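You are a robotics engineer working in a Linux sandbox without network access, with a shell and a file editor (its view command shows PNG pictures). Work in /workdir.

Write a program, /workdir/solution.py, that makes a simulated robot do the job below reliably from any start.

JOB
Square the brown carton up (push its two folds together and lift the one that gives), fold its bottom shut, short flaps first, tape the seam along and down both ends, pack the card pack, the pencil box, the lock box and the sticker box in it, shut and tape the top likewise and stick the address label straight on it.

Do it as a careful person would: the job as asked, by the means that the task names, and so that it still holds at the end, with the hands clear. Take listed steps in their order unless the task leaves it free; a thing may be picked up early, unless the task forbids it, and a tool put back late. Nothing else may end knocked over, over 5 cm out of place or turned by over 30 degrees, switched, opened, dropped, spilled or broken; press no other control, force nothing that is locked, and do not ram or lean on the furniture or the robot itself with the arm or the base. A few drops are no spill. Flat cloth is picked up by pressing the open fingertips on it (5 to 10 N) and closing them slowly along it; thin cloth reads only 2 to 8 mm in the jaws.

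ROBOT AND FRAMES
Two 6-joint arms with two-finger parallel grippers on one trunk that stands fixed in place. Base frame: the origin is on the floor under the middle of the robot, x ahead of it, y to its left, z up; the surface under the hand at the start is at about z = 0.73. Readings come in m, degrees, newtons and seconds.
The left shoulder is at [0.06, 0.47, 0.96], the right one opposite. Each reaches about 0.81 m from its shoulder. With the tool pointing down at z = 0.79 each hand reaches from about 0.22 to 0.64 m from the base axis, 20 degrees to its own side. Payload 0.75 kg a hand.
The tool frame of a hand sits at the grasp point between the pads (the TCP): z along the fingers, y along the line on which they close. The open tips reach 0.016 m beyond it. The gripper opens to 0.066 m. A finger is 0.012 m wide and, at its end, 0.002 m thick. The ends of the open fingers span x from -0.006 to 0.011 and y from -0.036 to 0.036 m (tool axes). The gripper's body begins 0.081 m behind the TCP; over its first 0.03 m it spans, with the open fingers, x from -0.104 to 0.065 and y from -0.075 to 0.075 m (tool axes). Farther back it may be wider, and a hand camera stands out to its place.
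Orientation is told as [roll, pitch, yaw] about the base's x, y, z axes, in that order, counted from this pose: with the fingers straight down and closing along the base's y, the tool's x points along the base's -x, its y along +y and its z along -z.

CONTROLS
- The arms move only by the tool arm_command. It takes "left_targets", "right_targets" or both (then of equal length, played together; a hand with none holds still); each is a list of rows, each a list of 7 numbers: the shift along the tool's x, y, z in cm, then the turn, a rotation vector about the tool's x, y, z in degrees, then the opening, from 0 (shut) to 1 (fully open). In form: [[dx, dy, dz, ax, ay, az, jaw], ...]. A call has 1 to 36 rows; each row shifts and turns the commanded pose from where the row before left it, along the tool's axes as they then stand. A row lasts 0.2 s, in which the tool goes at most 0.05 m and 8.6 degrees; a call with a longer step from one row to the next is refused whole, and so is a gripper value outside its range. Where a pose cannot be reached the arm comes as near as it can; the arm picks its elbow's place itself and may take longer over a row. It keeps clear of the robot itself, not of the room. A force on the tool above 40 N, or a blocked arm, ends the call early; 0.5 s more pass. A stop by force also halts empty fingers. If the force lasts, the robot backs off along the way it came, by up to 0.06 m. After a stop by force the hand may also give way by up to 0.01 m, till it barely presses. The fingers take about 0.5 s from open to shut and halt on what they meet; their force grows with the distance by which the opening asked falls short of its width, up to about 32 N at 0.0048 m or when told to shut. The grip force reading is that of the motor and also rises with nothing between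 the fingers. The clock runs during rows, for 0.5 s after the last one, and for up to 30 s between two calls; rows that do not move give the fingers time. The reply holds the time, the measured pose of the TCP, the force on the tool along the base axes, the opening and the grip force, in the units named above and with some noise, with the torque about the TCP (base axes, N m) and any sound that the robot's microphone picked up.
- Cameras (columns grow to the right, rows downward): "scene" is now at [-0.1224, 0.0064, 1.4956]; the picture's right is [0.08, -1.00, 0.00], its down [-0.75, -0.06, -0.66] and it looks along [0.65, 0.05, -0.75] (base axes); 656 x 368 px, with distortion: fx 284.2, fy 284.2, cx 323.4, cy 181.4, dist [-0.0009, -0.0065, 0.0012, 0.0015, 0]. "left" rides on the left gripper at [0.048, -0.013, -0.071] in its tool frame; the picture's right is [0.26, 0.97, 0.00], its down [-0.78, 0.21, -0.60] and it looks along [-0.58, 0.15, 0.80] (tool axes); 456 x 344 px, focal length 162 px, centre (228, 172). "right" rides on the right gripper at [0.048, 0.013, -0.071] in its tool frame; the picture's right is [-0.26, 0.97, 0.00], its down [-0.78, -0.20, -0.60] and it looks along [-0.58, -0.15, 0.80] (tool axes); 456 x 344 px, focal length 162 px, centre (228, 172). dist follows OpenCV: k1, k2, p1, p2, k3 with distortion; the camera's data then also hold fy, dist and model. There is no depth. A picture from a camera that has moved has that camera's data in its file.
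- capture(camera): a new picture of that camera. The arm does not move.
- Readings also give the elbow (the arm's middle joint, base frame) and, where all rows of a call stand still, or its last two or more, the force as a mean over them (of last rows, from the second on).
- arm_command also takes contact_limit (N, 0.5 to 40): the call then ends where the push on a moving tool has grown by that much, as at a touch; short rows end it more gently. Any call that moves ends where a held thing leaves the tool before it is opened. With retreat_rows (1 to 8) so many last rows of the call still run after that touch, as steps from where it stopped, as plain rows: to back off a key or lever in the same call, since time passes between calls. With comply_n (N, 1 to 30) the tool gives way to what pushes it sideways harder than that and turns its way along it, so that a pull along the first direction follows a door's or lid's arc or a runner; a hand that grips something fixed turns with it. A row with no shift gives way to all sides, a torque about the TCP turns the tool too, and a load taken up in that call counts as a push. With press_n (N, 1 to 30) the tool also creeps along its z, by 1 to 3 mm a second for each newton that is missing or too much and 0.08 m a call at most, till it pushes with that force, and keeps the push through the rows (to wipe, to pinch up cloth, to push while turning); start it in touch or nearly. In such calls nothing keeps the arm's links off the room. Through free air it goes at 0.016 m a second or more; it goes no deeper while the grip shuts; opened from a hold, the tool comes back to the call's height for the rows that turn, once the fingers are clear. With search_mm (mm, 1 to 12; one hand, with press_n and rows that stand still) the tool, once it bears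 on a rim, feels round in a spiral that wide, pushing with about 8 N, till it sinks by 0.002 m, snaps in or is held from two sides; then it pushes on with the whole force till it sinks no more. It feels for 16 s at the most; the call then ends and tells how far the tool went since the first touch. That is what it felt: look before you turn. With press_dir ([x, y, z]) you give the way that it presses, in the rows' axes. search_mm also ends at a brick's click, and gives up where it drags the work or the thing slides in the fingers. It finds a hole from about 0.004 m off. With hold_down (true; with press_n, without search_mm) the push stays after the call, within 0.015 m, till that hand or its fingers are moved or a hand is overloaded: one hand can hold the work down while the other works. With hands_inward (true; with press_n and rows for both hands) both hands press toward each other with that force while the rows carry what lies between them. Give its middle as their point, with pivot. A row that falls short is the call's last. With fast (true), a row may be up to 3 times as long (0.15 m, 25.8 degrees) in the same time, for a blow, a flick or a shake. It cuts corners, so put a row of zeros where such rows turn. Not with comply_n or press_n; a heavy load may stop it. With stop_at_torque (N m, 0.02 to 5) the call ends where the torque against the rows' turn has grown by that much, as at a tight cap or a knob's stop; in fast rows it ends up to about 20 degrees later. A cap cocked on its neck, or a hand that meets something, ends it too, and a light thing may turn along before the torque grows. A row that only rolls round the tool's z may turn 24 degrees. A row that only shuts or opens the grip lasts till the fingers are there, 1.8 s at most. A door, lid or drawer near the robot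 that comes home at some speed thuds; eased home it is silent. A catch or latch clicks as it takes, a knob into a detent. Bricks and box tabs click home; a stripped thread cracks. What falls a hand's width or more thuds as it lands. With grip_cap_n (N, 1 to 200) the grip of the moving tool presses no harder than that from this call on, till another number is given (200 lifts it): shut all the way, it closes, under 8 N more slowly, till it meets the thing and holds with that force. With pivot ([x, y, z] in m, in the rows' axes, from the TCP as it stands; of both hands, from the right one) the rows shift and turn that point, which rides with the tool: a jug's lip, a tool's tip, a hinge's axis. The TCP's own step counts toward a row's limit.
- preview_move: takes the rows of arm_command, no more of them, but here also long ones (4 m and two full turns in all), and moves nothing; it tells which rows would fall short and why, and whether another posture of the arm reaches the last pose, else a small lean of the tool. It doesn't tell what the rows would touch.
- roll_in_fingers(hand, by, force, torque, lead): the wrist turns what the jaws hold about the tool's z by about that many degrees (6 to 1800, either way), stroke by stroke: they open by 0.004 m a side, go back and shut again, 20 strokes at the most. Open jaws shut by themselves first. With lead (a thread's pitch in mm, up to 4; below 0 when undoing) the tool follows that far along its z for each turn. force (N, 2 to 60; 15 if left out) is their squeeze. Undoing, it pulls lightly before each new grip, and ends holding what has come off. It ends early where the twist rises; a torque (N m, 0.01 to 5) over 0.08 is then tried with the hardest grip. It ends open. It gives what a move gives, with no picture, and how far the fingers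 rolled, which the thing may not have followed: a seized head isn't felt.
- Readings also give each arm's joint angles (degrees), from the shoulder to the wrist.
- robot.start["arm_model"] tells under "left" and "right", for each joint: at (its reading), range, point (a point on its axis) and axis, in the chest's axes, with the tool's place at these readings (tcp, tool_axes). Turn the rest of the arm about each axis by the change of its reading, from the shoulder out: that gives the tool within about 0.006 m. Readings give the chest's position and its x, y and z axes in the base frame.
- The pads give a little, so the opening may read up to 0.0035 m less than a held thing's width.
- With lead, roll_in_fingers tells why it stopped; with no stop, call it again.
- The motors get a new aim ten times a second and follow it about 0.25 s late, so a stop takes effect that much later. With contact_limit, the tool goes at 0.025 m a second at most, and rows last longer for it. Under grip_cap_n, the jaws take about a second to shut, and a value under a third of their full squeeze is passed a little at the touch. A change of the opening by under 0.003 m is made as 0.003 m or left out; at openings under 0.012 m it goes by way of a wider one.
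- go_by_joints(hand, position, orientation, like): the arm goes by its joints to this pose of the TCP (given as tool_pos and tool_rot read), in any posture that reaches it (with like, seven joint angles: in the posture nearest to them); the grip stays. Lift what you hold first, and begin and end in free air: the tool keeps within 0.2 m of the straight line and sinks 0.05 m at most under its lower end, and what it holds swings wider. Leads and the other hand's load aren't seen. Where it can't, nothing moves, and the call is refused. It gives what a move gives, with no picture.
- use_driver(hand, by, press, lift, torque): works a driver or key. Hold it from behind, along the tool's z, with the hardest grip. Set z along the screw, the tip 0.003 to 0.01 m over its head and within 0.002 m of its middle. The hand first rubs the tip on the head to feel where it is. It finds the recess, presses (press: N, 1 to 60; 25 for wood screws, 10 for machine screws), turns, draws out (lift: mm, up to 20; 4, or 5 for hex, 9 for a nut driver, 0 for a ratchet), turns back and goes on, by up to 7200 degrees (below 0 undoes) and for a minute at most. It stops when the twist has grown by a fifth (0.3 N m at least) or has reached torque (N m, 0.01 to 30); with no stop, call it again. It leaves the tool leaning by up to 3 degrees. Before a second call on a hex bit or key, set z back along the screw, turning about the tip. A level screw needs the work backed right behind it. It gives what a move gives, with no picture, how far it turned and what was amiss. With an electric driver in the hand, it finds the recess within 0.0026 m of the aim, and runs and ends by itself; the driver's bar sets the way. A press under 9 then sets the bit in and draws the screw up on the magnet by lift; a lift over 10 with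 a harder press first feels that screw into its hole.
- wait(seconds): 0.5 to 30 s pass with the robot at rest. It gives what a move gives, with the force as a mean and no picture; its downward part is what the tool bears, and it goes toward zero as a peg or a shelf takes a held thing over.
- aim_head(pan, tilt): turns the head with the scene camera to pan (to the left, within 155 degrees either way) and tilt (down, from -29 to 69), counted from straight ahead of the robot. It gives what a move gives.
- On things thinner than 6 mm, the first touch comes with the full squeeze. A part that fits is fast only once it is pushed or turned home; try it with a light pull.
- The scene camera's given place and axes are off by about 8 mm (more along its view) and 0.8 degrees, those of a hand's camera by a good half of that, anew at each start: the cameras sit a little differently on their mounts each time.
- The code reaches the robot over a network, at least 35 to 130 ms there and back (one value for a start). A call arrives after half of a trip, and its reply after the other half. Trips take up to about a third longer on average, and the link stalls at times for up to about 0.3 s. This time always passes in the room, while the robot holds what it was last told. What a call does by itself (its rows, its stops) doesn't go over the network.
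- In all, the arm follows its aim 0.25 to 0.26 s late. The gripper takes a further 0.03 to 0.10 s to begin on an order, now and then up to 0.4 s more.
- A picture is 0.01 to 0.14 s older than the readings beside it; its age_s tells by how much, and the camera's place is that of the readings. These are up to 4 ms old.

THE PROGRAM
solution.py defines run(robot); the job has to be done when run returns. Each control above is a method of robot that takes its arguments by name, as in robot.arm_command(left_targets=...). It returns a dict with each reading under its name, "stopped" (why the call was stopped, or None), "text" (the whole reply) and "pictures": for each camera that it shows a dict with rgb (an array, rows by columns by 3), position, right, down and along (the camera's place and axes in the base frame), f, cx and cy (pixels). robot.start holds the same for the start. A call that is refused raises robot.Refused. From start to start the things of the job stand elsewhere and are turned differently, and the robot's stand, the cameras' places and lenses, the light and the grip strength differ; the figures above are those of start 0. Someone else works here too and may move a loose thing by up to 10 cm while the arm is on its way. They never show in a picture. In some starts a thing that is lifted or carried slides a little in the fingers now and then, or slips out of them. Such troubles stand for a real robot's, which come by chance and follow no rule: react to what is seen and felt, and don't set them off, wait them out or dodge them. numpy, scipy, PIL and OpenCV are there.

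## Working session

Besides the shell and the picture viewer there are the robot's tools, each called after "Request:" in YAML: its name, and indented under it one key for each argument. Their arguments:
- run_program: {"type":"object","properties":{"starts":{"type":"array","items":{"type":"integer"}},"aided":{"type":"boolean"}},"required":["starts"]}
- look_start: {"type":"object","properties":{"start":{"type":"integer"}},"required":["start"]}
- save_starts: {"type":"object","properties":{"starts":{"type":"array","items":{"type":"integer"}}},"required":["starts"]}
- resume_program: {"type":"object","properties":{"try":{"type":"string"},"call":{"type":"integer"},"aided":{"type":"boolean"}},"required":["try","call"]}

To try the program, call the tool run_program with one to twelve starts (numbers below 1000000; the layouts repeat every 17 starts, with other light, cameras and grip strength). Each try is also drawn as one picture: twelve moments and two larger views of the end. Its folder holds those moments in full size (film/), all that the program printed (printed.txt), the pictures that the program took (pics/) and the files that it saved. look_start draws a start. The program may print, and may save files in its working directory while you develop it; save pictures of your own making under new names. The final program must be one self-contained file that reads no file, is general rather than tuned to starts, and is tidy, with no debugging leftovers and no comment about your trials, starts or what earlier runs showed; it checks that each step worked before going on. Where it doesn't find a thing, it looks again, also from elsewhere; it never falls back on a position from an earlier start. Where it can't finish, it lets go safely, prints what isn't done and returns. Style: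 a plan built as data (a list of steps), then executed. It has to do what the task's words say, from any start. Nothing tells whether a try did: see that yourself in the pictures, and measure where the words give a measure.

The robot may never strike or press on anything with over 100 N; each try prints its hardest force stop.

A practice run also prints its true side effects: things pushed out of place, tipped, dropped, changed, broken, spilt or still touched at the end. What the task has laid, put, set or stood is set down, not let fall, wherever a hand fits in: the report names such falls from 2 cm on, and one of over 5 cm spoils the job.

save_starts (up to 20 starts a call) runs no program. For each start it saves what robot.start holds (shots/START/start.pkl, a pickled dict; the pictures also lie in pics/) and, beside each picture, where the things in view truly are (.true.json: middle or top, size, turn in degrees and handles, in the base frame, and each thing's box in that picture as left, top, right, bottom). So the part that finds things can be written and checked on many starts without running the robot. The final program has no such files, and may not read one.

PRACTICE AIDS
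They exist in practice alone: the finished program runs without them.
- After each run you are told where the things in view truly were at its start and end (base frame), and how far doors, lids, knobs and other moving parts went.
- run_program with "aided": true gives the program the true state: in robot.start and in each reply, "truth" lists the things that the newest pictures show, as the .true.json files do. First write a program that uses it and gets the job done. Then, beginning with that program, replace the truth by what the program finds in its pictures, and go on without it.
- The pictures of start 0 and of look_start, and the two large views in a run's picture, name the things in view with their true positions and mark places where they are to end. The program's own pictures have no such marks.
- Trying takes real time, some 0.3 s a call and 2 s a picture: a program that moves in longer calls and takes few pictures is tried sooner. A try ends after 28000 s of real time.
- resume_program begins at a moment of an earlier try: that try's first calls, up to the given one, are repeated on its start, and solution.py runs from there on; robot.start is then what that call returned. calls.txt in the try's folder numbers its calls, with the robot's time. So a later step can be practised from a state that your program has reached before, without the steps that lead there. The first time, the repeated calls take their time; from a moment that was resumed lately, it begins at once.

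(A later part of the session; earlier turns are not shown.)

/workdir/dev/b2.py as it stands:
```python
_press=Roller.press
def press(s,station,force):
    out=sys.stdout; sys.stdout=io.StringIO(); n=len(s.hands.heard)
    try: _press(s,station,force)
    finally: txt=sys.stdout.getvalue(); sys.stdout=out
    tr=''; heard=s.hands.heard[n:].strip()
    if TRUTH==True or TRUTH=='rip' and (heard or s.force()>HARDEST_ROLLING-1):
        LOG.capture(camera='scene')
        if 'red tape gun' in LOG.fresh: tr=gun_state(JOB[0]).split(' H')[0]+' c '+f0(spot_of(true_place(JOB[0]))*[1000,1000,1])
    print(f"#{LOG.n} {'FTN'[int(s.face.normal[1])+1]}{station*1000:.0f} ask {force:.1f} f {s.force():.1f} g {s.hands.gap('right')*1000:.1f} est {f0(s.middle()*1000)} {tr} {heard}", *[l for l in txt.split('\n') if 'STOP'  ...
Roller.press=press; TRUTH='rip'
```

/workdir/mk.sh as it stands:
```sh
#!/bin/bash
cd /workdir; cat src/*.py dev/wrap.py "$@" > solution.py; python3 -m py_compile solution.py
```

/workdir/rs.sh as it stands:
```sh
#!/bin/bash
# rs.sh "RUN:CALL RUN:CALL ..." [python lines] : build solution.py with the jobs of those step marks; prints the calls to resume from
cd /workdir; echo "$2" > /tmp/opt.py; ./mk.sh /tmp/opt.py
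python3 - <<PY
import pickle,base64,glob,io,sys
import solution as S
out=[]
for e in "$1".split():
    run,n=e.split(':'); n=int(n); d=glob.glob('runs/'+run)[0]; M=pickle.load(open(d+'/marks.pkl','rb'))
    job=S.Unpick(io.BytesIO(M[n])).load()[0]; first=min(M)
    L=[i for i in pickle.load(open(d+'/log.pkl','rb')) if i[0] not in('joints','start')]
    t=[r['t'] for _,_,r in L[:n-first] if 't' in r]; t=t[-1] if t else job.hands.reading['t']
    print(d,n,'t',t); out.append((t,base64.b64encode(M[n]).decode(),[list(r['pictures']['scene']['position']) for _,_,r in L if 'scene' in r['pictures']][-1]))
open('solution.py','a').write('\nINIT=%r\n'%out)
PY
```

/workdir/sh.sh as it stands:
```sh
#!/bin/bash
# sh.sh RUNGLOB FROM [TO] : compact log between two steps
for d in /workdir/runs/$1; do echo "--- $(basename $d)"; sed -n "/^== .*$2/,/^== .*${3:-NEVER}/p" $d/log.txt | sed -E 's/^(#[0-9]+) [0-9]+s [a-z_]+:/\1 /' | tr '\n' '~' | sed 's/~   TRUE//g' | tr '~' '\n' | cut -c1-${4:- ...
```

```bash
cd /workdir && for s in 54 60 63 52; do echo $s $(grep -h '^== .*tape the bottom' runs/121_start$s/log.txt | head -1); done; cat dev/wrap.py
```

```text
54 == 159 [9] tape the bottom
60 == 152 [9] tape the bottom
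63 == 148 [9] tape the bottom
52 == 172 [9] tape the bottom


# ======================= dev only
import pickle, time, base64, sys, traceback
np.set_printoptions(precision=3, suppress=True, linewidth=190)
class Log:
    def __init__(s, robot):
        s.robot = robot; s.Refused = robot.Refused; s.start = robot.start; s.t0 = time.time(); s.n = 0; s.truth = {}; s.fresh = {}
        s.items = [('start', {}, s.strip(robot.start))]; s.marks = {}
    def strip(s, r):
        if 'truth' in r: s.fresh = {t['name']: t for t in r['truth']}; s.truth.update(s.fresh)
        r = dict(r); r['pictures'] = {c: {k: v for k, v in p.items() if k != 'rgb'} for c, p in r.get('pictures', {}).items()}
        return r
    def __getattr__(s, n):
        def f(**k):
            r = getattr(s.robot, n)(**k); s.n += 1; s.items.append((n, k, s.strip(r)))
            if r.get('stopped'): print('   STOP', r['stopped'][:110])
            for key in r:
                if 'out of reach' in key: print('   SHORT', key[:12], str(r[key])[:150])
            return r
        return f
f0 = lambda v: ','.join(f'{x:.0f}' for x in v)
_play = Hands.play
def play(s, paths, jaws=None, **o):
    n = len(s.heard); ok = _play(s, paths, jaws, **o); fr = sys._getframe(1)
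    while fr.f_code.co_name in ('move', 'grip', 'settle', 'travel', 'rest', '<lambda>', '<dictcomp>'): last = fr.f_code.co_name; fr = fr.f_back
    print(f"#{LOG.n} {s.reading['t']:.0f}s {fr.f_code.co_name}:{sys._getframe(1).f_code.co_name}", *(f"{h[0]} {f0(s.at(h)[:3,3]*1000)} e {f0((s.at(h)-s.aim[h])[:3,3]*1000)} F {f0(s.reading[h+'_ft_force'])} g {s.gap(h)*1000:.1f} |" for h in paths), s.heard[n:].strip())
    if sys._getframe(1).f_code.co_name in PROBE: probe()
    LOG.items.append(('joints', {}, {h: (sys._getframe(1).f_code.co_name, joints_for(h, s.sent[h])[0], joints_for(h, s.read(h))[0], joints_for(h, s.aim[h])[0] - s.offsets[h], s.heading[h].copy(), s.trim[h].copy()) for h in paths} | {'pictures': {}}))
    return ok
Hands.play = play
def mark(job, step=None):
    h = job.hands; r = h.robot; h.robot = None
    f = io.BytesIO(); Pick(f).dump((job, step, LOG.n, LOG.truth)); LOG.marks[LOG.n] = f.getvalue(); h.robot = r
import io
class Pick(pickle.Pickler):
    def persistent_id(s, o): return o.__name__ if isinstance(o, type) and globals().get(o.__name__) is o else None
class Unpick(pickle.Unpickler):
    def persistent_load(s, n): return globals()[n]
JOB = [None]
def true_gun(job):
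    from scipy.optimize import least_squares
    g = LOG.fresh['red tape gun']; d = np.subtract(g['handles'][0], g['centre']); guess = (job.hands.at('right') @ inv(job.gun_hold))[:3, :3]
    def res(v):
        R = rotm(v) @ guess
        return np.r_[(R @ [-.0937, -.017, 0] - d) * 1000, wrap(np.degrees(np.arctan2(R[1, 0], R[0, 0])) - g['yaw']) * np.hypot(R[0, 0], R[1, 0]) * 2, (np.degrees(np.arccos(R[2, 2])) - g['tilt']) * 2, v * .05]
    return T(g['centre'], rotm(least_squares(res, np.zeros(3)).x) @ guess)
LASTP = [None]
def true_place(job):
    own = place_of(job.carton); F = LOG.fresh; g = lambda n: np.array(F['brown carton ' + n]['centre'])
    side = 'top' if job.carton.height == ON_BOTTOM else 'bottom'; a, b = f'front {side} flap', f'back {side} flap'
    if all('brown carton ' + n in F and F['brown carton ' + n]['now'] > 80 for n in (a, b)):
        d = g(a) - g(b); LASTP[0] = T([*(g(a) + g(b))[:2] / 2, own[2, 3]], Rz(job.carton.spot[2] + wrap(np.degrees(np.arctan2(d[1], d[0])) - job.carton.spot[2], 180)))
    if 'brown carton inside' in F:
        c = F['brown carton inside']; LASTP[0] = T([*c['top'][:2], own[2, 3]], Rz(job.carton.spot[2] + wrap(c['yaw'] + 90 - job.carton.spot[2], 180)))
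    return own if LASTP[0] is None else LASTP[0]
def gun_state(job):
    G = true_gun(job); H = inv(G) @ job.hands.at('right'); L = inv(true_place(job)) @ G
    return f"|roller {f0(app(L, ROLLER) * 1000)} t {np.degrees(np.arctan2(-L[2, 0], -L[1, 0])):.0f} gz {f0(np.degrees(L[1:3, 2]))} H {f0(H[:3, 3] * 1000)} {f0(rotv(H[:3, :3] @ Rz(180) @ DOWN))} M {job.hands.moment('right') @ place_of(job.carton)[:3, 0]:.2f}"
def state(tag=''):
    o = []
    for n, t in LOG.fresh.items():
        if 'now' in t:
            if 'flap' in n and abs(t['now']) < 1.5 or ('back wall' in n or 'right wall' in n) and 'brown carton left wall' in LOG.fresh: continue
            o.append(''.join(w[0] for w in n.split()[2:]).upper() + f"={t['now']:.0f}")
    g = lambda n: np.array(LOG.fresh['brown carton ' + n]['centre'])
    for a, b, turn in (('left wall', 'right wall', -90), ('left top flap', 'right top flap', -90), ('left bottom flap', 'right bottom flap', -90)):
        if all('brown carton ' + n in LOG.fresh for n in (a, b)):
            d = g(a) - g(b); o.append(f"at {f0((g(a)+g(b))*500)} yaw {wrap(np.degrees(np.arctan2(d[1],d[0]))+turn-45,180)+45:.0f}"); break
    if JOB[0] and JOB[0].hands.load['right'].weight > 2 and 'red tape gun' in LOG.fresh: o.append(gun_state(JOB[0]))
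    print('   TRUE', tag, ' '.join(sorted(o)))
PROBE = set(); STOP = None; INIT = None
def probe(tag=''):
    LOG.capture(camera='scene'); state(tag)
_move = Hands.move
def move(s, *a, **k):
    _move(s, *a, **k)
    if sys._getframe(1).f_code.co_name in PROBE: probe()
Hands.move = move
class Halt(BaseException): pass
def traced(k, step):
    def action(job):
        mark(job, k); JOB[0] = job
        if STOP and step.name.startswith(STOP): raise Halt()
        print(f'== {LOG.n} [{k}] {step.name}')
        try: step.action(job)
        except (ArithmeticError, LookupError, ValueError, TypeError, AttributeError, NameError): traceback.print_exc(file=sys.stdout); raise
        if 'label' in step.name: print('   LABEL', {k: v for k, v in LOG.truth.get('address label', {}).items() if k in ('centre', 'yaw', 'tilt')})
        if k == 1: print('   chosen', {n: v.round(3).tolist() for n, v in job.chosen.items()})
        if job.carton: probe(); c = job.carton; print('   OWN at', f0(np.array(c.spot) * [1000, 1000, 1]), 'skew', round(c.skew), 'flaps', f0(c.flaps))
    return step._replace(action=action)
PLAN = [traced(k, step) for k, step in enumerate(PLAN)]
_run = run
def resumed(robot):
    job, step, LOG.n, LOG.truth = Unpick(io.BytesIO(base64.b64decode(min(INIT, key=lambda e: abs(e[0] - robot.start['t']) if 't' in robot.start else np.abs(np.subtract(e[2], robot.start['pictures']['scene']['position'])).sum())[1]))).load(); job.hands.robot = robot; JOB[0] = job; job.hands.__dict__.setdefault("adrift", set()); job.__dict__.setdefault("maybe", []); job.__dict__.setdefault("label_yaw", None); job.__dict__.setdefault("carried", None); [job.__dict__.setdefault(k, False) for k in ("held_shut", "creased", "taped")]
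    if 'body' in globals(): body(job)
    else: carry_out(job, step)
def run(robot):
    global LOG
    LOG = Log(robot); out = sys.stdout; sys.stdout = open('log.txt', 'w', buffering=1)
    try: (resumed if INIT else _run)(LOG)
    except Halt: pass
    except Exception: traceback.print_exc(file=sys.stdout)
    finally:
        pickle.dump(LOG.items, open('log.pkl', 'wb')); pickle.dump(LOG.marks, open('marks.pkl', 'wb')); print('real', round(time.time() - LOG.t0)); sys.stdout.close(); sys.stdout = out
def once(*names):
    """dev: no second try of these steps"""
    def guard(step):
        def action(job):
            try: step.action(job)
            except Trouble as t: print('Trouble', t); probe(); raise Halt()
        return step._replace(action=action)
    PLAN[:] = [guard(s) if any(s.name.startswith(n) for n in names) else s for s in PLAN]

_recover = recover
def recover(job):
    probe('at trouble'); _recover(job); probe('recovered')
    if job.carton: c = job.carton; print('   OWN at', f0(np.array(c.spot) * [1000, 1000, 1]), 'skew', round(c.skew), 'flaps', f0(c.flaps), c.height, c.lying)
```

```bash
cd /workdir && python3 dev/t28.py 2>&1 | tail -3; ./rs.sh "121_start54:159 121_start60:152 121_start63:148 121_start52:172" "$(cat dev/b2.py)
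once('tape'); STOP='keep the room'"
```

```text
 [ 0.     0.     0.     1.   ]]
[ 0.481 -0.617 -6.358]
-80
runs/121_start54 159 t 321.4
runs/121_start60 152 t 307.5
runs/121_start63 148 t 305.4
runs/121_start52 172 t 328.1
```

Request:
resume_program:
  try: "121_start54"
  call: 159
  aided: true

```text
start 54: the program ran to its end; ended at 437 s after 83 calls; force stops 0; side effects: none; picture: runs/122_start54/film.png
truly, at the start (base frame, m): brown carton middle [0.359, -0.141, 0.732], turned -107.0 degrees; card pack middle [0.226, 0.067, 0.742], turned 90.0 degrees; brown carton inside top [0.321, -0.129, 0.808], turned -107.0 degrees; pencil box middle [0.23, 0.187, 0.739], turned -130.0 degrees; lock box middle [0.367, 0.175, 0.746], turned -114.0 degrees; sticker box middle [0.324, 0.07, 0.744], turned -90.0 degrees; address label middle [0.509, 0.091, 0.806], turned -72.0 degrees; brown carton back wall middle [0.314, -0.284, 0.741], turned to 178.0 degrees (shut 90.0, open 0.0); brown carton left bottom flap middle [0.292, -0.088, 0.738], turned to 0.0 degrees (shut 90.0, open 0.0); brown carton left wall middle [0.368, -0.112, 0.738], turned to 2.0 degrees (shut 90.0, open 0.0); brown carton back top flap middle [0.394, -0.309, 0.741], turned to 0.0 degrees (shut 90.0, open 0.0); label feeder middle [0.56, 0.107, 0.767], turned -72.0 degrees; brown carton front top flap middle [0.439, -0.166, 0.732], turned to 0.0 degrees (shut 90.0, open 0.0); brown carton left top flap middle [0.445, -0.136, 0.738], turned to 0.0 degrees (shut 90.0, open 0.0); brown carton back bottom flap middle [0.234, -0.259, 0.741], turned to 0.0 degrees (shut 90.0, open 0.0); brown carton front bottom flap middle [0.279, -0.116, 0.732], turned to 0.0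 degrees (shut 90.0, open 0.0)
truly, at the end (base frame, m): brown carton middle [0.314, -0.164, 0.851], turned -40.0 degrees; card pack middle [0.405, 0.288, 0.742], turned 0.0 degrees; brown carton inside top [0.364, -0.106, 0.891], turned -40.0 degrees; pencil box middle [0.23, 0.187, 0.739], turned -130.0 degrees; lock box middle [0.367, 0.175, 0.746], turned -114.0 degrees; sticker box middle [0.299, 0.286, 0.744], turned -90.0 degrees; address label middle [0.509, 0.091, 0.806], turned -72.0 degrees; brown carton right bottom flap middle [0.42, -0.151, 0.893], turned to 90.0 degrees (shut 90.0, open 0.0); brown carton front bottom flap middle [0.339, -0.135, 0.897], turned to 90.1 degrees (shut 90.0, open 0.0); brown carton right wall middle [0.448, -0.177, 0.851], turned to 87.5 degrees (shut 90.0, open 0.0); brown carton back bottom flap middle [0.394, -0.08, 0.897], turned to 90.3 degrees (shut 90.0, open 0.0); brown carton front top flap middle [0.314, -0.164, 0.768], turned to -0.2 degrees (shut 90.0, open 0.0); brown carton right top flap middle [0.447, -0.177, 0.772], turned to 0.6 degrees (shut 90.0, open 0.0); brown carton left bottom flap middle [0.313, -0.064, 0.893], turned to 90.0 degrees (shut 90.0, open 0.0); brown carton back wall middle [0.418, -0.051, 0.851], turned to 92.5 degrees (shut 90.0, open 0.0); brown carton left wall middle [0.285, -0.038, 0.851], turned to 87.5 degrees (shut 90.0, open 0.0)
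truly, parts that move: brown carton back wall turns from 90 (shut) to 0 (open) degrees: 178 at the start, 45 to 178 on the way, 92.5 at the end; brown carton left bottom flap turns from 90 (shut) to 0 (open) degrees: 0 at the start, -2.9 to 112.5 on the way, 90 at the end; brown carton left wall turns from 90 (shut) to 0 (open) degrees: 2 at the start, 2 to 135 on the way, 87.5 at the end; brown carton back top flap turns from 90 (shut) to 0 (open) degrees: 0 at the start, -1 to 4.7 on the way, 1.3 at the end; brown carton front top flap turns from 90 (shut) to 0 (open) degrees: 0 at the start, -0.2 to 9.2 on the way, -0.2 at the end; brown carton left top flap turns from 90 (shut) to 0 (open) degrees: 0 at the start, -0.3 to 0 on the way, -0.3 at the end; brown carton back bottom flap turns from 90 (shut) to 0 (open) degrees: 0 at the start, -12.9 to 90.3 on the way, 90.3 at the end; brown carton front bottom flap turns from 90 (shut) to 0 (open) degrees: 0 at the start, -12.3 to 90.3 on the way, 90.1 at the end
```

Request:
resume_program:
  try: "121_start60"
  call: 152
  aided: true

```text
start 60: the program ran to its end; ended at 411 s after 80 calls; force stops 0; side effects: none; picture: runs/123_start60/film.png
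truly, at the start (base frame, m): card pack middle [0.446, 0.098, 0.742], turned 72.0 degrees; brown carton inside top [0.373, -0.123, 0.808], turned -111.0 degrees; pencil box middle [0.336, 0.124, 0.739], turned 105.0 degrees; lock box middle [0.489, 0.228, 0.746], turned 178.0 degrees; sticker box middle [0.289, 0.298, 0.744], turned -57.0 degrees; address label middle [0.526, 0.091, 0.806], turned -101.0 degrees; brown carton left bottom flap middle [0.346, -0.08, 0.738], turned to 0.0 degrees (shut 90.0, open 0.0); brown carton front bottom flap middle [0.332, -0.107, 0.732], turned to 0.0 degrees (shut 90.0, open 0.0); brown carton left wall middle [0.421, -0.109, 0.738], turned to 2.0 degrees (shut 90.0, open 0.0); brown carton back bottom flap middle [0.279, -0.247, 0.741], turned to 0.0 degrees (shut 90.0, open 0.0); brown carton left top flap middle [0.496, -0.137, 0.738], turned to 0.0 degrees (shut 90.0, open 0.0); brown carton back wall middle [0.357, -0.277, 0.741], turned to 178.0 degrees (shut 90.0, open 0.0); brown carton front top flap middle [0.489, -0.167, 0.732], turned to 0.0 degrees (shut 90.0, open 0.0); brown carton back top flap middle [0.436, -0.307, 0.741], turned to 0.0 degrees (shut 90.0, open 0.0); label feeder middle [0.578, 0.081, 0.767], turned -101.0 degrees
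truly, at the end (base frame, m): brown carton middle [0.327, -0.157, 0.851], turned -30.0 degrees; card pack middle [0.525, 0.348, 0.742], turned 1.0 degrees; brown carton inside top [0.366, -0.091, 0.891], turned -30.0 degrees; pencil box middle [0.386, 0.348, 0.739], turned -1.0 degrees; lock box middle [0.489, 0.228, 0.746], turned 178.0 degrees; sticker box middle [0.289, 0.298, 0.744], turned -57.0 degrees; address label middle [0.526, 0.091, 0.805], turned -101.0 degrees; brown carton front bottom flap middle [0.347, -0.124, 0.897], turned to 90.2 degrees (shut 90.0, open 0.0); brown carton right bottom flap middle [0.429, -0.126, 0.893], turned to 90.0 degrees (shut 90.0, open 0.0); brown carton right wall middle [0.461, -0.147, 0.851], turned to 87.5 degrees (shut 90.0, open 0.0); brown carton front top flap middle [0.327, -0.157, 0.768], turned to -0.1 degrees (shut 90.0, open 0.0); brown carton back bottom flap middle [0.391, -0.061, 0.897], turned to 90.3 degrees (shut 90.0, open 0.0); brown carton left bottom flap middle [0.309, -0.059, 0.893], turned to 90.0 degrees (shut 90.0, open 0.0); red tape gun middle [0.416, -0.567, 0.759], turned 24.0 degrees; brown carton right top flap middle [0.461, -0.147, 0.772], turned to 0.4 degrees (shut 90.0, open 0.0); brown carton left wall middle [0.277, -0.038, 0.851], turned to 87.5 degrees (shut 90.0, open 0.0)
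truly, parts that move: brown carton left bottom flap turns from 90 (shut) to 0 (open) degrees: 0 at the start, -0.9 to 111.5 on the way, 90 at the end; brown carton front bottom flap turns from 90 (shut) to 0 (open) degrees: 0 at the start, -12.3 to 90.3 on the way, 90.2 at the end; brown carton left wall turns from 90 (shut) to 0 (open) degrees: 2 at the start, 2 to 135 on the way, 87.5 at the end; brown carton back bottom flap turns from 90 (shut) to 0 (open) degrees: 0 at the start, -13 to 90.3 on the way, 90.3 at the end; brown carton left top flap turns from 90 (shut) to 0 (open) degrees: 0 at the start, 0 to 0 on the way, -0 at the end; brown carton back wall turns from 90 (shut) to 0 (open) degrees: 178 at the start, 45 to 178 on the way, 92.5 at the end; brown carton front top flap turns from 90 (shut) to 0 (open) degrees: 0 at the start, -0.5 to 7.8 on the way, -0.1 at the end; brown carton back top flap turns from 90 (shut) to 0 (open) degrees: 0 at the start, -1.6 to 5.8 on the way, 1 at the end
```

Request:
resume_program:
  try: "121_start63"
  call: 148
  aided: true

```text
start 63: the program ran to its end; ended at 411 s after 83 calls; force stops 0; side effects: none; picture: runs/124_start63/film.png
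truly, at the start (base frame, m): brown carton middle [0.387, -0.075, 0.732], turned -90.0 degrees; card pack middle [0.282, 0.125, 0.742], turned -87.0 degrees; brown carton inside top [0.347, -0.075, 0.808], turned -90.0 degrees; pencil box middle [0.469, 0.301, 0.739], turned 163.0 degrees; lock box middle [0.365, 0.3, 0.746], turned 152.0 degrees; sticker box middle [0.468, 0.176, 0.744], turned 128.0 degrees; address label middle [0.53, 0.16, 0.806], turned -90.0 degrees; label feeder middle [0.583, 0.16, 0.767], turned -90.0 degrees; brown carton left bottom flap middle [0.307, -0.045, 0.738], turned to 0.0 degrees (shut 90.0, open 0.0); brown carton front bottom flap middle [0.303, -0.075, 0.732], turned to 0.0 degrees (shut 90.0, open 0.0); brown carton left wall middle [0.387, -0.045, 0.738], turned to 2.0 degrees (shut 90.0, open 0.0); brown carton left top flap middle [0.467, -0.045, 0.738], turned to 0.0 degrees (shut 90.0, open 0.0); brown carton back bottom flap middle [0.303, -0.225, 0.741], turned to 0.0 degrees (shut 90.0, open 0.0); brown carton back wall middle [0.387, -0.225, 0.741], turned to 178.0 degrees (shut 90.0, open 0.0); brown carton front top flap middle [0.471, -0.075, 0.732], turned to 0.0 degrees (shut 90.0, open 0.0); brown carton back top flap middle [0.471, -0.225, 0.741], turned to 0.0 degrees (shut 90.0, open 0.0)
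truly, at the end (base frame, m): brown carton middle [0.325, -0.139, 0.851], turned -28.0 degrees; card pack middle [0.505, 0.389, 0.742], turned -179.0 degrees; brown carton inside top [0.361, -0.072, 0.891], turned -28.0 degrees; pencil box middle [0.469, 0.301, 0.739], turned 163.0 degrees; lock box middle [0.365, 0.3, 0.746], turned 152.0 degrees; sticker box middle [0.307, 0.403, 0.744], turned 91.0 degrees; address label middle [0.53, 0.16, 0.806], turned -90.0 degrees; brown carton front bottom flap middle [0.343, -0.106, 0.897], turned to 90.1 degrees (shut 90.0, open 0.0); red tape gun middle [0.408, -0.474, 0.759], turned 11.0 degrees; brown carton right bottom flap middle [0.425, -0.104, 0.893], turned to 90.0 degrees (shut 90.0, open 0.0); brown carton right wall middle [0.458, -0.124, 0.851], turned to 87.5 degrees (shut 90.0, open 0.0); brown carton front top flap middle [0.325, -0.139, 0.768], turned to 0.1 degrees (shut 90.0, open 0.0); brown carton back bottom flap middle [0.385, -0.041, 0.897], turned to 90.3 degrees (shut 90.0, open 0.0); brown carton left bottom flap middle [0.303, -0.042, 0.893], turned to 90.0 degrees (shut 90.0, open 0.0); brown carton right top flap middle [0.458, -0.124, 0.772], turned to 0.3 degrees (shut 90.0, open 0.0); brown carton left wall middle [0.27, -0.023, 0.851], turned to 87.5 degrees (shut 90.0, open 0.0)
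truly, parts that move: brown carton left bottom flap turns from 90 (shut) to 0 (open) degrees: 0 at the start, -1.9 to 109.3 on the way, 90 at the end; brown carton front bottom flap turns from 90 (shut) to 0 (open) degrees: 0 at the start, -13.1 to 90.3 on the way, 90.1 at the end; brown carton left wall turns from 90 (shut) to 0 (open) degrees: 2 at the start, 2 to 135 on the way, 87.5 at the end; brown carton left top flap turns from 90 (shut) to 0 (open) degrees: 0 at the start, -0.1 to 0 on the way, -0.1 at the end; brown carton back bottom flap turns from 90 (shut) to 0 (open) degrees: 0 at the start, -13 to 90.3 on the way, 90.3 at the end; brown carton back wall turns from 90 (shut) to 0 (open) degrees: 178 at the start, 45 to 178 on the way, 92.5 at the end; brown carton front top flap turns from 90 (shut) to 0 (open) degrees: 0 at the start, 0 to 9.1 on the way, 0.1 at the end; brown carton back top flap turns from 90 (shut) to 0 (open) degrees: 0 at the start, -3.5 to 2.7 on the way, 1.3 at the end
```

```bash
cd /workdir; ./sh.sh '12[234]_*' 'tape the bottom' NEVER 150 | grep -vE 'brace|hold_down|tape:|put_gun' | cut -c1-150
```

```text
--- 122_start54
== 159 [9] tape the bottom
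#161 travel r 480,-213,1139 e -1,-2,4 F 0,0,-1 g 21.8 | 
#165 move r 475,-191,1061 e -0,2,5 F 2,1,-2 g 21.8 | 
#166 settle r 474,-192,1053 e -1,-0,-3 F -3,-2,-5 g 21.8 | 
#167 move l 340,-84,913 e 9,-10,50 F 5,-6,25 g 3.6 | 
#168 F14 ask 4.0 f 4.0 g 22.1 est -0,-133,11  
#170 F14 ask 5.0 f 4.6 g 22.8 est -0,-134,12 |roller 4,-123,20 t 79 gz 2,0 c 364,-112,49 rip
#172 F-7 ask 5.0 f 5.7 g 23.0 est 3,-135,-3 |roller 5,-125,6 t 83 gz 3,-0 c 364,-112,49 rip
#174 F14 ask 5.0 f 5.6 g 23.5 est -1,-138,10 |roller 1,-123,19 t 83 gz 2,1 c 364,-112,49 rip
#176 F36 ask 4.8 f 5.4 g 23.5 est -0,-138,32 |roller 2,-124,41 t 81 gz 4,1 c 364,-112,49 rip
#177 move r 466,-184,1119 e -0,2,-2 F 0,-0,-8 g 21.8 | 
#178 move l 340,-83,914 e 13,-7,44 F 6,-7,18 g 4.8 | 
#182 move r 399,-122,1099 e -0,3,1 F 1,0,-1 g 21.8 | 
#183 T-99 ask 4.0 f 2.7 g 21.8 est -2,-93,62  
#185 T-99 ask 5.0 f 5.4 g 21.8 est 5,-93,58 |roller 5,-93,63 t 59 gz -0,1 c 364,-112,49 rip
#187 T-81 ask 5.3 f 8.3 g 21.8 est -0,-85,58 |roller 0,-87,63 t 57 gz -0,1 c 364,-112,49 
#189 T-63 ask 5.4 f 8.5 g 22.1 est -1,-72,59 |roller -0,-70,63 t 55 gz 1,1 c 364,-112,49 rip
#191 T-45 ask 3.8 f 6.1 g 22.1 est -0,-46,59 |roller 1,-44,63 t 56 gz -1,1 c 364,-112,49 rip
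#193 T-27 ask 3.6 f 5.4 g 22.1 est 0,-27,59 |roller -0,-26,63 t 56 gz 0,1 c 364,-112,49 rip
#194 move l 364,-20,913 e -1,1,-0 F 1,-1,2 g 7.9 | 
#195 move l 366,-18,911 e 9,-7,37 F -2,0,22 g 4.3 | 
#197 T-9 ask 4.0 f 7.1 g 22.1 est 1,-9,59 |roller -1,-6,63 t 55 gz 1,0 c 366,-109,49 rip
#199 T9 ask 3.2 f 5.6 g 22.1 est -2,9,59 |roller -4,12,62 t 55 gz 1,0 c 366,-109,49 rip
#201 T27 ask 3.3 f 5.4 g 22.1 est -1,27,59 |roller -6,34,63 t 54 gz -4,0 c 369,-111,44 rip
#203 T45 ask 3.6 f 5.9 g 22.1 est -0,45,60 |roller -9,51,63 t 52 gz -4,1 c 369,-111,44 rip
#205 T63 ask 3.5 f 6.0 g 22.1 est -0,64,61 |roller -9,70,62 t 49 gz -4,0 c 369,-111,44 rip
#207 T81 ask 3.4 f 6.2 g 22.1 est -1,79,61 |roller -4,84,61 t 46 gz 1,0 c 366,-109,49 rip
#209 T99 ask 3.2 f 5.9 g 22.1 est 0,98,62 |roller -3,103,62 t 42 gz 1,0 c 366,-109,49 rip
#210 move r 169,70,1014 e -2,1,1 F 0,1,-2 g 21.8 | 
#211 move l 346,-74,916 e -1,-1,3 F 0,0,3 g 7.9 | 
#212 move l 345,-73,914 e 6,-10,45 F 2,-3,23 g 3.8 | 
#213 move l 344,-72,913 e 11,-11,53 F -0,-0,29 g 3.1 | 
#214 N36 ask 4.0 f 1.1 g 21.8 est 2,125,40  
#215 N36 ask 5.0 f 1.9 g 22.1 est 1,123,27  
#217 N36 ask 6.0 f 5.2 g 22.6 est 0,122,26 |roller -3,122,24 t 35 gz -1,2 c 363,-108,49 rip
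#218 N14 ask 6.3 f 4.5 g 23.0 est 0,124,11  
#219 N14 ask 7.3 f 7.2 g 24.0 est 1,126,14  
#221 N14 ask 8.1 f 10.1 g 24.2 est 1,125,19 |roller -7,122,22 t 34 gz 3,1 c 365,-108,50 
#223 N-7 ask 7.2 f 4.2 g 24.2 est 0,124,-7 |roller -9,123,-5 t 35 gz 2,1 c 367,-108,50 rip
#224 move r 205,40,1149 e -0,3,-7 F -0,1,-7 g 23.8 | snap
#225 move l 353,-67,968 e -0,-1,-6 F -0,-1,-3 g 7.9 | 
#226 travel l 349,360,992 e 2,-1,-1 F 5,-2,2 g 7.9 |   BBF=90 FBF=90 LBF=90 LW=88 |roller -22,148,130 t 56 gz -4,2 H -43,-14,-11 -2,-50,9 M 0.25
   OWN at 371,-112,50 skew -2 flaps 90,90,90,90
== 227 [10] put the gun back
#229 travel r 412,-609,855 e 3,1,0 F -4,1,-2 g 21.8 | 
#230 move r 411,-605,767 e 2,5,1 F -4,1,2 g 21.8 | 
#231 move r 410,-605,752 e 2,4,-0 F -5,1,5 g 21.8 | 
#232 grip r 410,-606,751 e 3,3,-1 F -2,1,4 g 66.0 | 
#233 move r 409,-604,825 e -1,6,-4 F -0,0,-3 g 66.0 |   LBF=90 LW=88
   OWN at 371,-112,50 skew -2 flaps 90,90,90,90
== 235 [11] check the bottom's strip
#237 travel r 538,-204,963 e -1,4,1 F -11,-4,-2 g 0.0 | 
   red right [-0. -1. -0.] [0.29 0.28 0.29]
   red scene [0. 0. 1.] [0.26 0.29 0.27 0.24 0.21 0.23 0.18 0.18 0.18 0.2  0.21 0.22]
   red right [0. 0. 1.] [0.26 0.29 0.29 0.29 0.27  nan  nan  nan  nan  nan  nan  nan]
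   red scene [0. 1. 0.] [0.33 0.22 0.27]
#241 travel r 349,-357,993 e 2,3,-0 F 4,1,1 g 0.0 |   BBF=90 FBF=90 LBF=90 LW=88 RBF=90 at 366,-108,851 yaw 50
   OWN at 374,-108,50 skew -2 flaps 90,90,90,90
real 165
--- 123_start60
== 152 [9] tape the bottom
#153 travel r 488,-172,1136 e -2,4,1 F -7,-4,-7 g 21.8 | 
#157 move r 481,-157,1062 e 1,3,-3 F 8,5,-4 g 21.8 | 
#158 settle r 480,-158,1065 e -1,2,-0 F 7,5,-3 g 21.8 | 
#159 move l 338,-72,914 e 13,-9,48 F 8,-8,22 g 4.3 | 
#161 F14 ask 4.0 f 3.4 g 21.9 est 2,-130,13 |roller -1,-122,22 t 81 gz 1,-0 c 366,-95,58 rip
#163 F-7 ask 5.0 f 4.1 g 22.2 est 4,-130,-2 |roller 2,-125,6 t 80 gz 1,-1 c 365,-95,58 rip
#165 F14 ask 6.0 f 4.5 g 22.8 est -1,-131,10 |roller -3,-123,18 t 79 gz 2,-0 c 365,-95,58 rip
#167 F36 ask 6.0 f 6.1 g 23.2 est -1,-133,34 |roller -4,-122,41 t 79 gz 3,-0 c 365,-95,58 rip
#168 move r 468,-155,1133 e -2,0,4 F -4,-2,-7 g 21.7 | 
#169 move l 339,-72,915 e 18,-5,43 F 5,-3,18 g 5.2 | 
#173 move r 387,-97,1105 e -2,3,-1 F 5,6,-2 g 21.7 | 
#174 T-99 ask 4.0 f 1.7 g 21.7 est -2,-91,63  
#176 T-99 ask 5.0 f 4.2 g 21.7 est 1,-94,58 |roller -3,-91,63 t 58 gz -0,1 c 366,-94,58 rip
#178 T-81 ask 6.0 f 8.3 g 21.7 est 1,-87,58 |roller -4,-84,62 t 57 gz -0,1 c 366,-94,58 rip
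#180 T-63 ask 4.4 f 7.7 g 21.7 est -2,-67,58 |roller -6,-64,63 t 56 gz 1,1 c 366,-94,58 rip
#181 T-45 ask 3.3 f 3.5 g 21.7 est 1,-44,58  
#183 T-45 ask 4.3 f 5.3 g 21.7 est 1,-43,58 |roller -4,-40,63 t 56 gz -0,1 c 366,-94,58 rip
#185 T-27 ask 4.6 f 5.6 g 21.7 est -0,-28,58 |roller -4,-26,63 t 55 gz -1,1 c 366,-94,58 rip
#186 move l 348,-4,913 e -1,1,-0 F 0,0,3 g 8.3 | 
#187 move l 349,-2,911 e 10,-8,34 F -0,-1,22 g 4.6 | 
#189 T-9 ask 4.0 f 4.8 g 21.7 est 1,-7,58 |roller -3,-3,63 t 55 gz 1,0 c 367,-93,58 rip
#191 T9 ask 4.6 f 5.9 g 21.7 est 0,9,58 |roller -4,15,63 t 54 gz 1,0 c 367,-93,58 rip
#193 T27 ask 4.5 f 5.5 g 21.7 est -1,26,58 |roller -6,31,62 t 53 gz 0,1 c 367,-93,58 rip
#195 T45 ask 4.7 f 6.7 g 21.7 est -1,44,58 |roller -4,50,62 t 51 gz 1,-0 c 367,-93,58 rip
#197 T63 ask 4.2 f 5.8 g 21.7 est -0,63,59 |roller -4,68,62 t 48 gz 1,0 c 367,-93,58 rip
#199 T81 ask 4.2 f 5.9 g 21.7 est 0,80,59 |roller -5,87,62 t 45 gz -0,1 c 367,-93,58 rip
#201 T99 ask 4.1 f 6.2 g 21.7 est -0,99,60 |roller -3,105,62 t 41 gz 0,0 c 367,-93,58 rip
#202 move r 132,60,1021 e -1,0,2 F 0,1,-2 g 21.7 | 
#203 move l 338,-60,917 e -1,-1,3 F -4,3,5 g 7.9 | 
#204 move l 338,-59,914 e 8,-11,43 F 2,-4,23 g 4.3 | 
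#205 move l 337,-59,914 e 14,-12,50 F 5,-5,27 g 3.6 | 
#206 N36 ask 4.0 f 0.9 g 21.7 est 3,119,42  
#207 N36 ask 5.0 f 2.4 g 21.9 est 1,116,31  
#209 N36 ask 6.0 f 4.4 g 22.4 est 1,118,29 |roller 2,121,28 t 34 gz -0,1 c 363,-96,58 rip
#210 N14 ask 6.8 f 4.5 g 23.1 est 1,119,12  
#212 N14 ask 7.8 f 8.5 g 23.6 est 2,116,16 |roller -3,123,18 t 35 gz 3,1 c 370,-93,60 
#214 N-7 ask 7.9 f 5.4 g 23.9 est 0,116,-5 |roller -6,122,-3 t 36 gz 3,1 c 370,-93,60 rip
#215 move r 171,33,1162 e -1,1,-2 F -1,1,-8 g 23.6 | snap
#216 move l 344,-50,968 e 0,0,-5 F -1,-0,-4 g 8.3 | 
#217 travel l 347,360,993 e 1,-0,-0 F 5,-1,1 g 8.3 |   BBF=90 FBF=90 LBF=90 LW=88 |roller -6,151,135 t 56 gz 1,2 H -55,-18,-8 0,-49,7 M 0.28
   OWN at 368,-93,58 skew -1 flaps 90,90,90,90
== 218 [10] put the gun back
#220 travel r 375,-604,851 e 1,2,-1 F 5,-3,-7 g 21.7 | 
#221 move r 373,-606,764 e -0,-0,0 F -4,1,2 g 21.8 | 
#222 move r 373,-606,751 e 1,-1,1 F -6,2,13 g 21.8 | 
#223 grip r 372,-606,748 e -0,-1,-2 F -2,0,2 g 66.0 | 
#224 move r 371,-604,824 e -2,1,-3 F -1,1,-4 g 66.0 |   BBF=90 LBF=90 LW=88
   OWN at 368,-93,58 skew -1 flaps 90,90,90,90
== 226 [11] check the bottom's strip
#227 travel r 576,-188,938 e -1,4,-2 F -12,-5,-1 g 0.0 | 
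   red right [-0. -1. -0.] [0.32 0.28 0.26]
   red scene [0. 0. 1.] [0.26 0.24 0.24 0.22 0.17 0.15 0.17 0.2  0.22 0.24 0.27 0.29]
   red right [0. 0. 1.] [0.3  0.29 0.3  0.29 0.27 0.26 0.27 0.3  0.25 0.26 0.27  nan]
   red scene [0. 1. 0.] [0.33 0.24 0.27]
#231 travel r 349,-359,994 e 2,2,0 F 4,2,1 g 0.0 |   BBF=90 FBF=90 LBF=90 LW=88 RBF=90 at 369,-92,851 yaw 59
   OWN at 372,-92,60 skew -1 flaps 90,90,90,90
real 145
--- 124_start63
== 148 [9] tape the bottom
#149 travel r 491,-162,1137 e 0,-1,2 F 0,-1,-0 g 21.8 | 
#153 move r 483,-146,1054 e 0,-1,-3 F 8,6,-2 g 21.8 | 
#154 settle r 482,-144,1055 e -1,1,-2 F 8,4,-3 g 21.8 | 
#155 move l 330,-68,915 e 10,-10,48 F 6,-4,27 g 4.3 | 
#156 F14 ask 4.0 f 4.1 g 21.8 est 2,-128,13  
#158 F14 ask 5.0 f 4.5 g 21.8 est 2,-125,13 |roller 3,-124,21 t 81 gz 2,0 c 363,-79,62 rip
#160 F-7 ask 5.8 f 5.3 g 22.2 est 5,-125,-1 |roller 6,-123,8 t 80 gz 1,-1 c 363,-79,62 rip
#162 F14 ask 6.1 f 5.5 g 22.6 est -2,-127,10 |roller -0,-123,17 t 79 gz 2,0 c 363,-79,62 rip
#164 F36 ask 6.3 f 6.2 g 22.6 est -2,-127,33 |roller -0,-122,41 t 79 gz 3,-0 c 363,-79,62 rip
#165 move r 471,-142,1124 e -1,-0,2 F -5,-4,-8 g 21.8 | 
#166 move l 331,-67,916 e 15,-6,43 F 5,-4,20 g 5.5 | 
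#170 move r 385,-91,1099 e -1,2,1 F 6,7,-1 g 21.8 | 
#171 T-99 ask 4.0 f 1.1 g 21.8 est -2,-93,64  
#172 T-99 ask 5.0 f 2.2 g 21.8 est 1,-92,58  
#174 T-99 ask 6.0 f 5.6 g 21.8 est 7,-96,57 |roller 3,-92,62 t 58 gz 0,-0 c 363,-78,62 rip
#176 T-81 ask 6.1 f 7.9 g 21.8 est -2,-87,58 |roller -5,-84,63 t 57 gz -1,1 c 363,-78,62 rip
#178 T-63 ask 4.8 f 3.2 g 21.8 est -1,-63,58 |roller -4,-60,63 t 57 gz -1,1 c 363,-78,62 rip
#180 T-45 ask 5.8 f 7.9 g 21.8 est -0,-48,58 |roller -3,-44,63 t 56 gz -1,1 c 363,-78,62 rip
#182 T-27 ask 4.6 f 5.2 g 21.8 est -1,-29,58 |roller -4,-26,63 t 55 gz -0,1 c 363,-78,62 rip
#183 move l 340,1,914 e -0,1,1 F -1,0,5 g 8.2 | 
#184 move l 341,3,913 e 11,-7,34 F 1,-1,23 g 5.1 | 
#186 T-9 ask 4.0 f 4.4 g 21.8 est -0,-7,58 |roller -7,2,63 t 55 gz -4,1 c 368,-77,58 rip
#188 T9 ask 4.8 f 5.6 g 21.8 est 1,10,58 |roller -7,20,62 t 55 gz -5,1 c 368,-77,58 rip
#190 T27 ask 5.0 f 5.2 g 21.8 est -0,29,58 |roller -10,37,63 t 53 gz -5,1 c 368,-77,58 rip
#192 T45 ask 5.4 f 6.8 g 21.8 est -1,45,59 |roller -13,53,63 t 51 gz -5,1 c 368,-76,57 rip
#194 T63 ask 4.7 f 6.8 g 21.8 est -1,62,59 |roller -14,70,63 t 48 gz -5,1 c 368,-76,57 rip
#196 T81 ask 4.2 f 5.8 g 21.8 est 0,80,60 |roller -15,89,62 t 45 gz -5,1 c 368,-76,57 rip
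#198 T99 ask 4.2 f 5.2 g 21.8 est -1,100,60 |roller -7,105,63 t 41 gz 0,1 c 365,-75,62 rip
#199 move r 121,51,1017 e -3,0,3 F -0,1,-1 g 21.8 | 
#200 move l 331,-56,917 e -1,-0,4 F -4,4,7 g 7.4 | 
#201 move l 331,-55,916 e 8,-10,43 F 3,-1,25 g 4.7 | 
#202 move l 331,-54,916 e 15,-10,51 F 4,-4,29 g 3.9 | 
#203 N36 ask 4.0 f 1.1 g 21.8 est 1,124,40  
#204 N36 ask 5.0 f 1.3 g 21.8 est 1,115,35  
#205 N36 ask 6.0 f 3.0 g 21.8 est 1,111,36  
#207 N36 ask 7.0 f 4.3 g 21.8 est 1,109,36 |roller -4,122,27 t 35 gz -0,1 c 364,-75,62 rip
#209 N14 ask 7.9 f 3.6 g 22.2 est 3,111,12 |roller -3,121,8 t 38 gz -1,1 c 364,-75,62 rip
#210 N-7 ask 8.9 f 5.4 g 23.0 est 2,116,-14  
#212 N-7 ask 9.9 f 9.4 g 24.2 est 1,118,-9 |roller -8,121,-5 t 38 gz 2,0 c 365,-75,62 
#213 move r 160,25,1156 e -2,1,-1 F -1,1,-8 g 23.4 | snap
#214 move l 337,-45,966 e 0,2,-8 F -1,-1,-3 g 8.2 | 
#215 travel l 348,360,991 e 1,-1,-2 F 4,-1,-1 g 8.2 |   BBF=90 FBF=90 LBF=90 LW=88 |roller -29,148,136 t 55 gz -6,2 H -47,-17,-3 -0,-51,7 M 0.25
   OWN at 364,-88,61 skew -2 flaps 90,90,90,90
== 216 [10] put the gun back
#218 travel r 353,-508,854 e -1,-0,0 F 4,-1,-5 g 21.8 | 
#219 move r 354,-509,767 e -0,-1,2 F -3,1,2 g 21.8 | 
#220 move r 352,-508,752 e -1,-1,0 F -4,-0,8 g 21.8 | 
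#221 grip r 352,-509,751 e -1,-2,-1 F -3,0,3 g 65.9 | 
#222 move r 352,-508,828 e -2,-1,-0 F -1,-0,-3 g 65.9 |   BBF=90 FBF=90 LW=88
   OWN at 364,-88,61 skew -2 flaps 90,90,90,90
== 224 [11] check the bottom's strip
#226 travel r 575,-181,940 e -1,-0,0 F -12,-4,-2 g 0.0 | 
   red right [-0. -1. -0.] [0.31 0.26 0.28]
   red scene [0. 0. 1.] [0.25 0.24 0.23 0.22 0.17 0.18 0.18 0.23 0.21 0.23 0.27 0.32]
   red right [0. 0. 1.] [0.29 0.3  0.29 0.29 0.28 0.29 0.28 0.29 0.3  0.29 0.3   nan]
   red scene [0. 1. 0.] [0.18 0.23 0.21]
#230 travel r 348,-360,994 e 1,1,0 F 5,2,1 g 0.0 |   BBF=90 FBF=90 LBF=90 LW=88 RBF=90 at 364,-74,851 yaw 62
   OWN at 364,-83,60 skew -2 flaps 90,90,90,90
real 145
```

```bash
cd /workdir && ./sh.sh '121_start55' 'take the label' NEVER 170 | head -60; ls runs/121_start55/pics | tail -30 | tr '\n' ' '
```

```text
--- 121_start55
== 470 [25] take the label
#471 travel l 343,360,991 e -3,-0,-3 F 2,-0,-0 g 8.5 | r 342,-358,995 e -5,3,1 F 5,2,1 g 0.0 | 
#473 travel l 467,156,846 e -3,-1,-7 F -1,2,2 g 19.5 | 
   label fit 0.81 12 0.84 [-0.016  0.002  0.002 -0.    -0.092 -0.728]
#475 move l 479,149,811 e -1,-3,-3 F -2,1,3 g 19.5 | 
#476 settle l 480,152,809 e 1,0,-5 F 2,-3,-4 g 19.5 | 
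#477 settle l 481,154,813 e 1,2,-1 F 4,-2,-5 g 19.5 | 
#478 move l 510,153,818 e 2,1,4 F -4,2,3 g 19.5 | 
#479 grip l 510,153,817 e 2,1,3 F -4,1,3 g 0.0 | 
#480 move l 544,136,883 e 2,5,-1 F -1,1,-3 g 0.0 | 
   LABEL {'centre': [0.53, 0.11, 0.806], 'yaw': -90.0, 'tilt': 0}  BTF=90 FTF=90 LTF=90 LW=87 RTF=90 at 357,-107,777 yaw 55
   OWN at 364,-105,55 skew 0 flaps 90,90,90,90
== 481 [26] stick the label on
#482 travel l 387,-40,906 e -2,-1,-0 F 0,1,-2 g 0.0 | r 327,-154,952 e -2,5,-1 F -4,-3,-0 g 65.8 | 
   label fit 0.72 7 0.06 [  0.011   0.011   0.002  -7.349 -10.056   0.999]
Trouble in the step 'stick the label on': the label is not in the hand at trouble BTF=90 FTF=90 LTF=90 LW=87 RTF=90 at 357,-107,777 yaw 55
#486 move l 389,-41,908 e 2,-1,2 F 3,-2,0 g 26.0 | r 325,-150,951 e -1,4,-1 F -3,-3,-1 g 65.8 | 
#487 move l 389,-24,954 e 0,-0,-9 F 5,-5,-2 g 26.0 | r 320,-162,1006 e -1,3,-2 F 0,2,-4 g 65.8 | 
#488 travel l 345,360,992 e -2,-0,-1 F 4,-1,0 g 26.0 | 
#489 travel r 346,-357,994 e -1,3,1 F 5,1,-0 g 65.8 |  recovered BTF=90 FTF=90 LTF=90 LW=87 RTF=90 at 357,-107,777 yaw 55
   OWN at 361,-107,56 skew 1 flaps 90,90,90,90 0.049 False
== 493 [25] take the label
#494 travel l 343,362,991 e -3,1,-2 F 4,-1,-0 g 26.0 | r 345,-358,994 e -2,3,1 F 5,1,1 g 65.8 | 
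#496 travel l 466,159,845 e -5,1,-8 F -2,2,3 g 20.0 | 
   label fit 0.82 12 0.85 [-0.016  0.003  0.002 -0.008 -0.089 -0.45 ]
#498 move l 478,151,810 e -1,-1,-4 F -3,2,2 g 20.0 | 
#499 settle l 479,153,808 e -0,1,-6 F -1,1,-4 g 20.0 | 
#500 settle l 478,153,812 e -1,1,-1 F 3,-2,-5 g 20.0 | 
#501 move l 508,152,817 e 1,1,3 F -5,1,2 g 20.0 | 
#502 grip l 509,153,817 e 2,1,3 F -3,1,4 g 0.0 | 
#503 move l 541,133,883 e 1,1,-1 F -0,1,-3 g 0.0 | 
   LABEL {'centre': [0.53, 0.11, 0.806], 'yaw': -90.0, 'tilt': 0}  BTF=90 FTF=90 LTF=90 LW=87 RTF=90 at 357,-107,777 yaw 55
   OWN at 361,-107,56 skew 1 flaps 90,90,90,90
== 504 [26] stick the label on
#505 travel l 384,-43,905 e -1,-2,-1 F 0,1,-1 g 0.0 | r 324,-161,950 e -2,2,-2 F -3,-3,-0 g 65.8 | 
   label fit 0.72 8 0.05 [ 0.014  0.013  0.002 -8.781 -9.113  1.782]
Trouble in the step 'stick the label on': the label is not in the hand at trouble BTF=90 FTF=90 LTF=90 LW=87 RTF=90 at 357,-107,777 yaw 55
#509 move l 384,-44,907 e 1,-1,2 F -4,4,2 g 26.0 | r 322,-158,947 e -2,3,-3 F 0,-1,1 g 65.8 | 
#510 move l 383,-30,953 e -2,-3,-9 F 4,-5,-2 g 26.0 | r 317,-169,1002 e -2,3,-2 F 0,1,-3 g 65.8 | 
#511 travel l 347,357,993 e -0,-3,-1 F 3,-1,0 g 26.0 | 
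#512 travel r 346,-356,993 e -1,5,-1 F 4,1,0 g 65.8 |  recovered BTF=90 FTF=90 LTF=90 LW=87 at 357,-107,777 yaw 55
   OWN at 364,-106,55 skew 4 flaps 90,90,90,90 0.049 False
== 516 [25] take the label
#517 travel l 345,359,992 e -2,-2,-1 F 2,-1,1 g 26.0 | r 345,-357,992 e -2,4,-1 F 3,1,0 g 65.8 | 
#519 travel l 467,157,848 e -4,-1,-5 F 1,-1,3 g 20.0 | 
   label fit 0.81 12 0.82 [-0.016  0.003  0.002  0.032 -0.088 -0.666]
#521 move l 477,151,809 e -2,-1,-5 F -3,1,5 g 20.0 | 
#522 settle l 477,153,808 e -2,1,-6 F -2,-0,-4 g 20.0 | 
#523 settle l 480,153,814 e 1,0,-0 F -2,-0,-4 g 20.0 | 
#524 move l 509,152,817 e 2,-0,3 F -4,2,4 g 20.0 | 
#525 grip l 509,152,817 e 2,0,3 F -2,1,2 g 0.0 | 
#526 move l 546,137,886 e 5,5,2 F -0,0,-4 g 0.0 | 
   LABEL {'centre': [0.53, 0.11, 0.806], 'yaw': -90.0, 'tilt': 0}  BTF=90 FTF=90 LTF=90 LW=87 at 357,-107,777 yaw 55
   OWN at 364,-106,55 skew 4 flaps 90,90,90,90
== 527 [26] stick the label on
#528 travel l 384,-43,910 e -4,-4,4 F -3,3,-1 g 0.0 | r 326,-157,955 e -3,4,2 F -4,-4,-0 g 65.8 | 
   label fit 0.7 7 0.06 [ 0.012  0.012  0.    -7.956 -9.453  1.986]
Trouble in the step 'stick the label on': the label is not in the hand at trouble BTF=90 FTF=90 LTF=90 LW=87 RTF=90 at 357,-107,777 yaw 55
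#532 move l 383,-45,911 e -1,-2,2 F -2,3,-1 g 26.0 | r 322,-153,955 e -3,4,0 F -2,-3,-2 g 65.8 | 
548_scene.json 548_scene.png 550_left.json 550_left.png 557_scene.json 557_scene.png 559_scene.json 559_scene.png 560_right.json 560_right.png 561_scene.json 561_scene.png 566_scene.json 566_scene.png 567_left.json 567_left.png 568_right.json 568_right.png 569_scene.json 569_scene.png 571_scene.json 571_scene.png 573_left.json 573_left.png 580_scene.json 580_scene.png 582_scene.json 582_scene.png 583_right.json 583_right.png 
```

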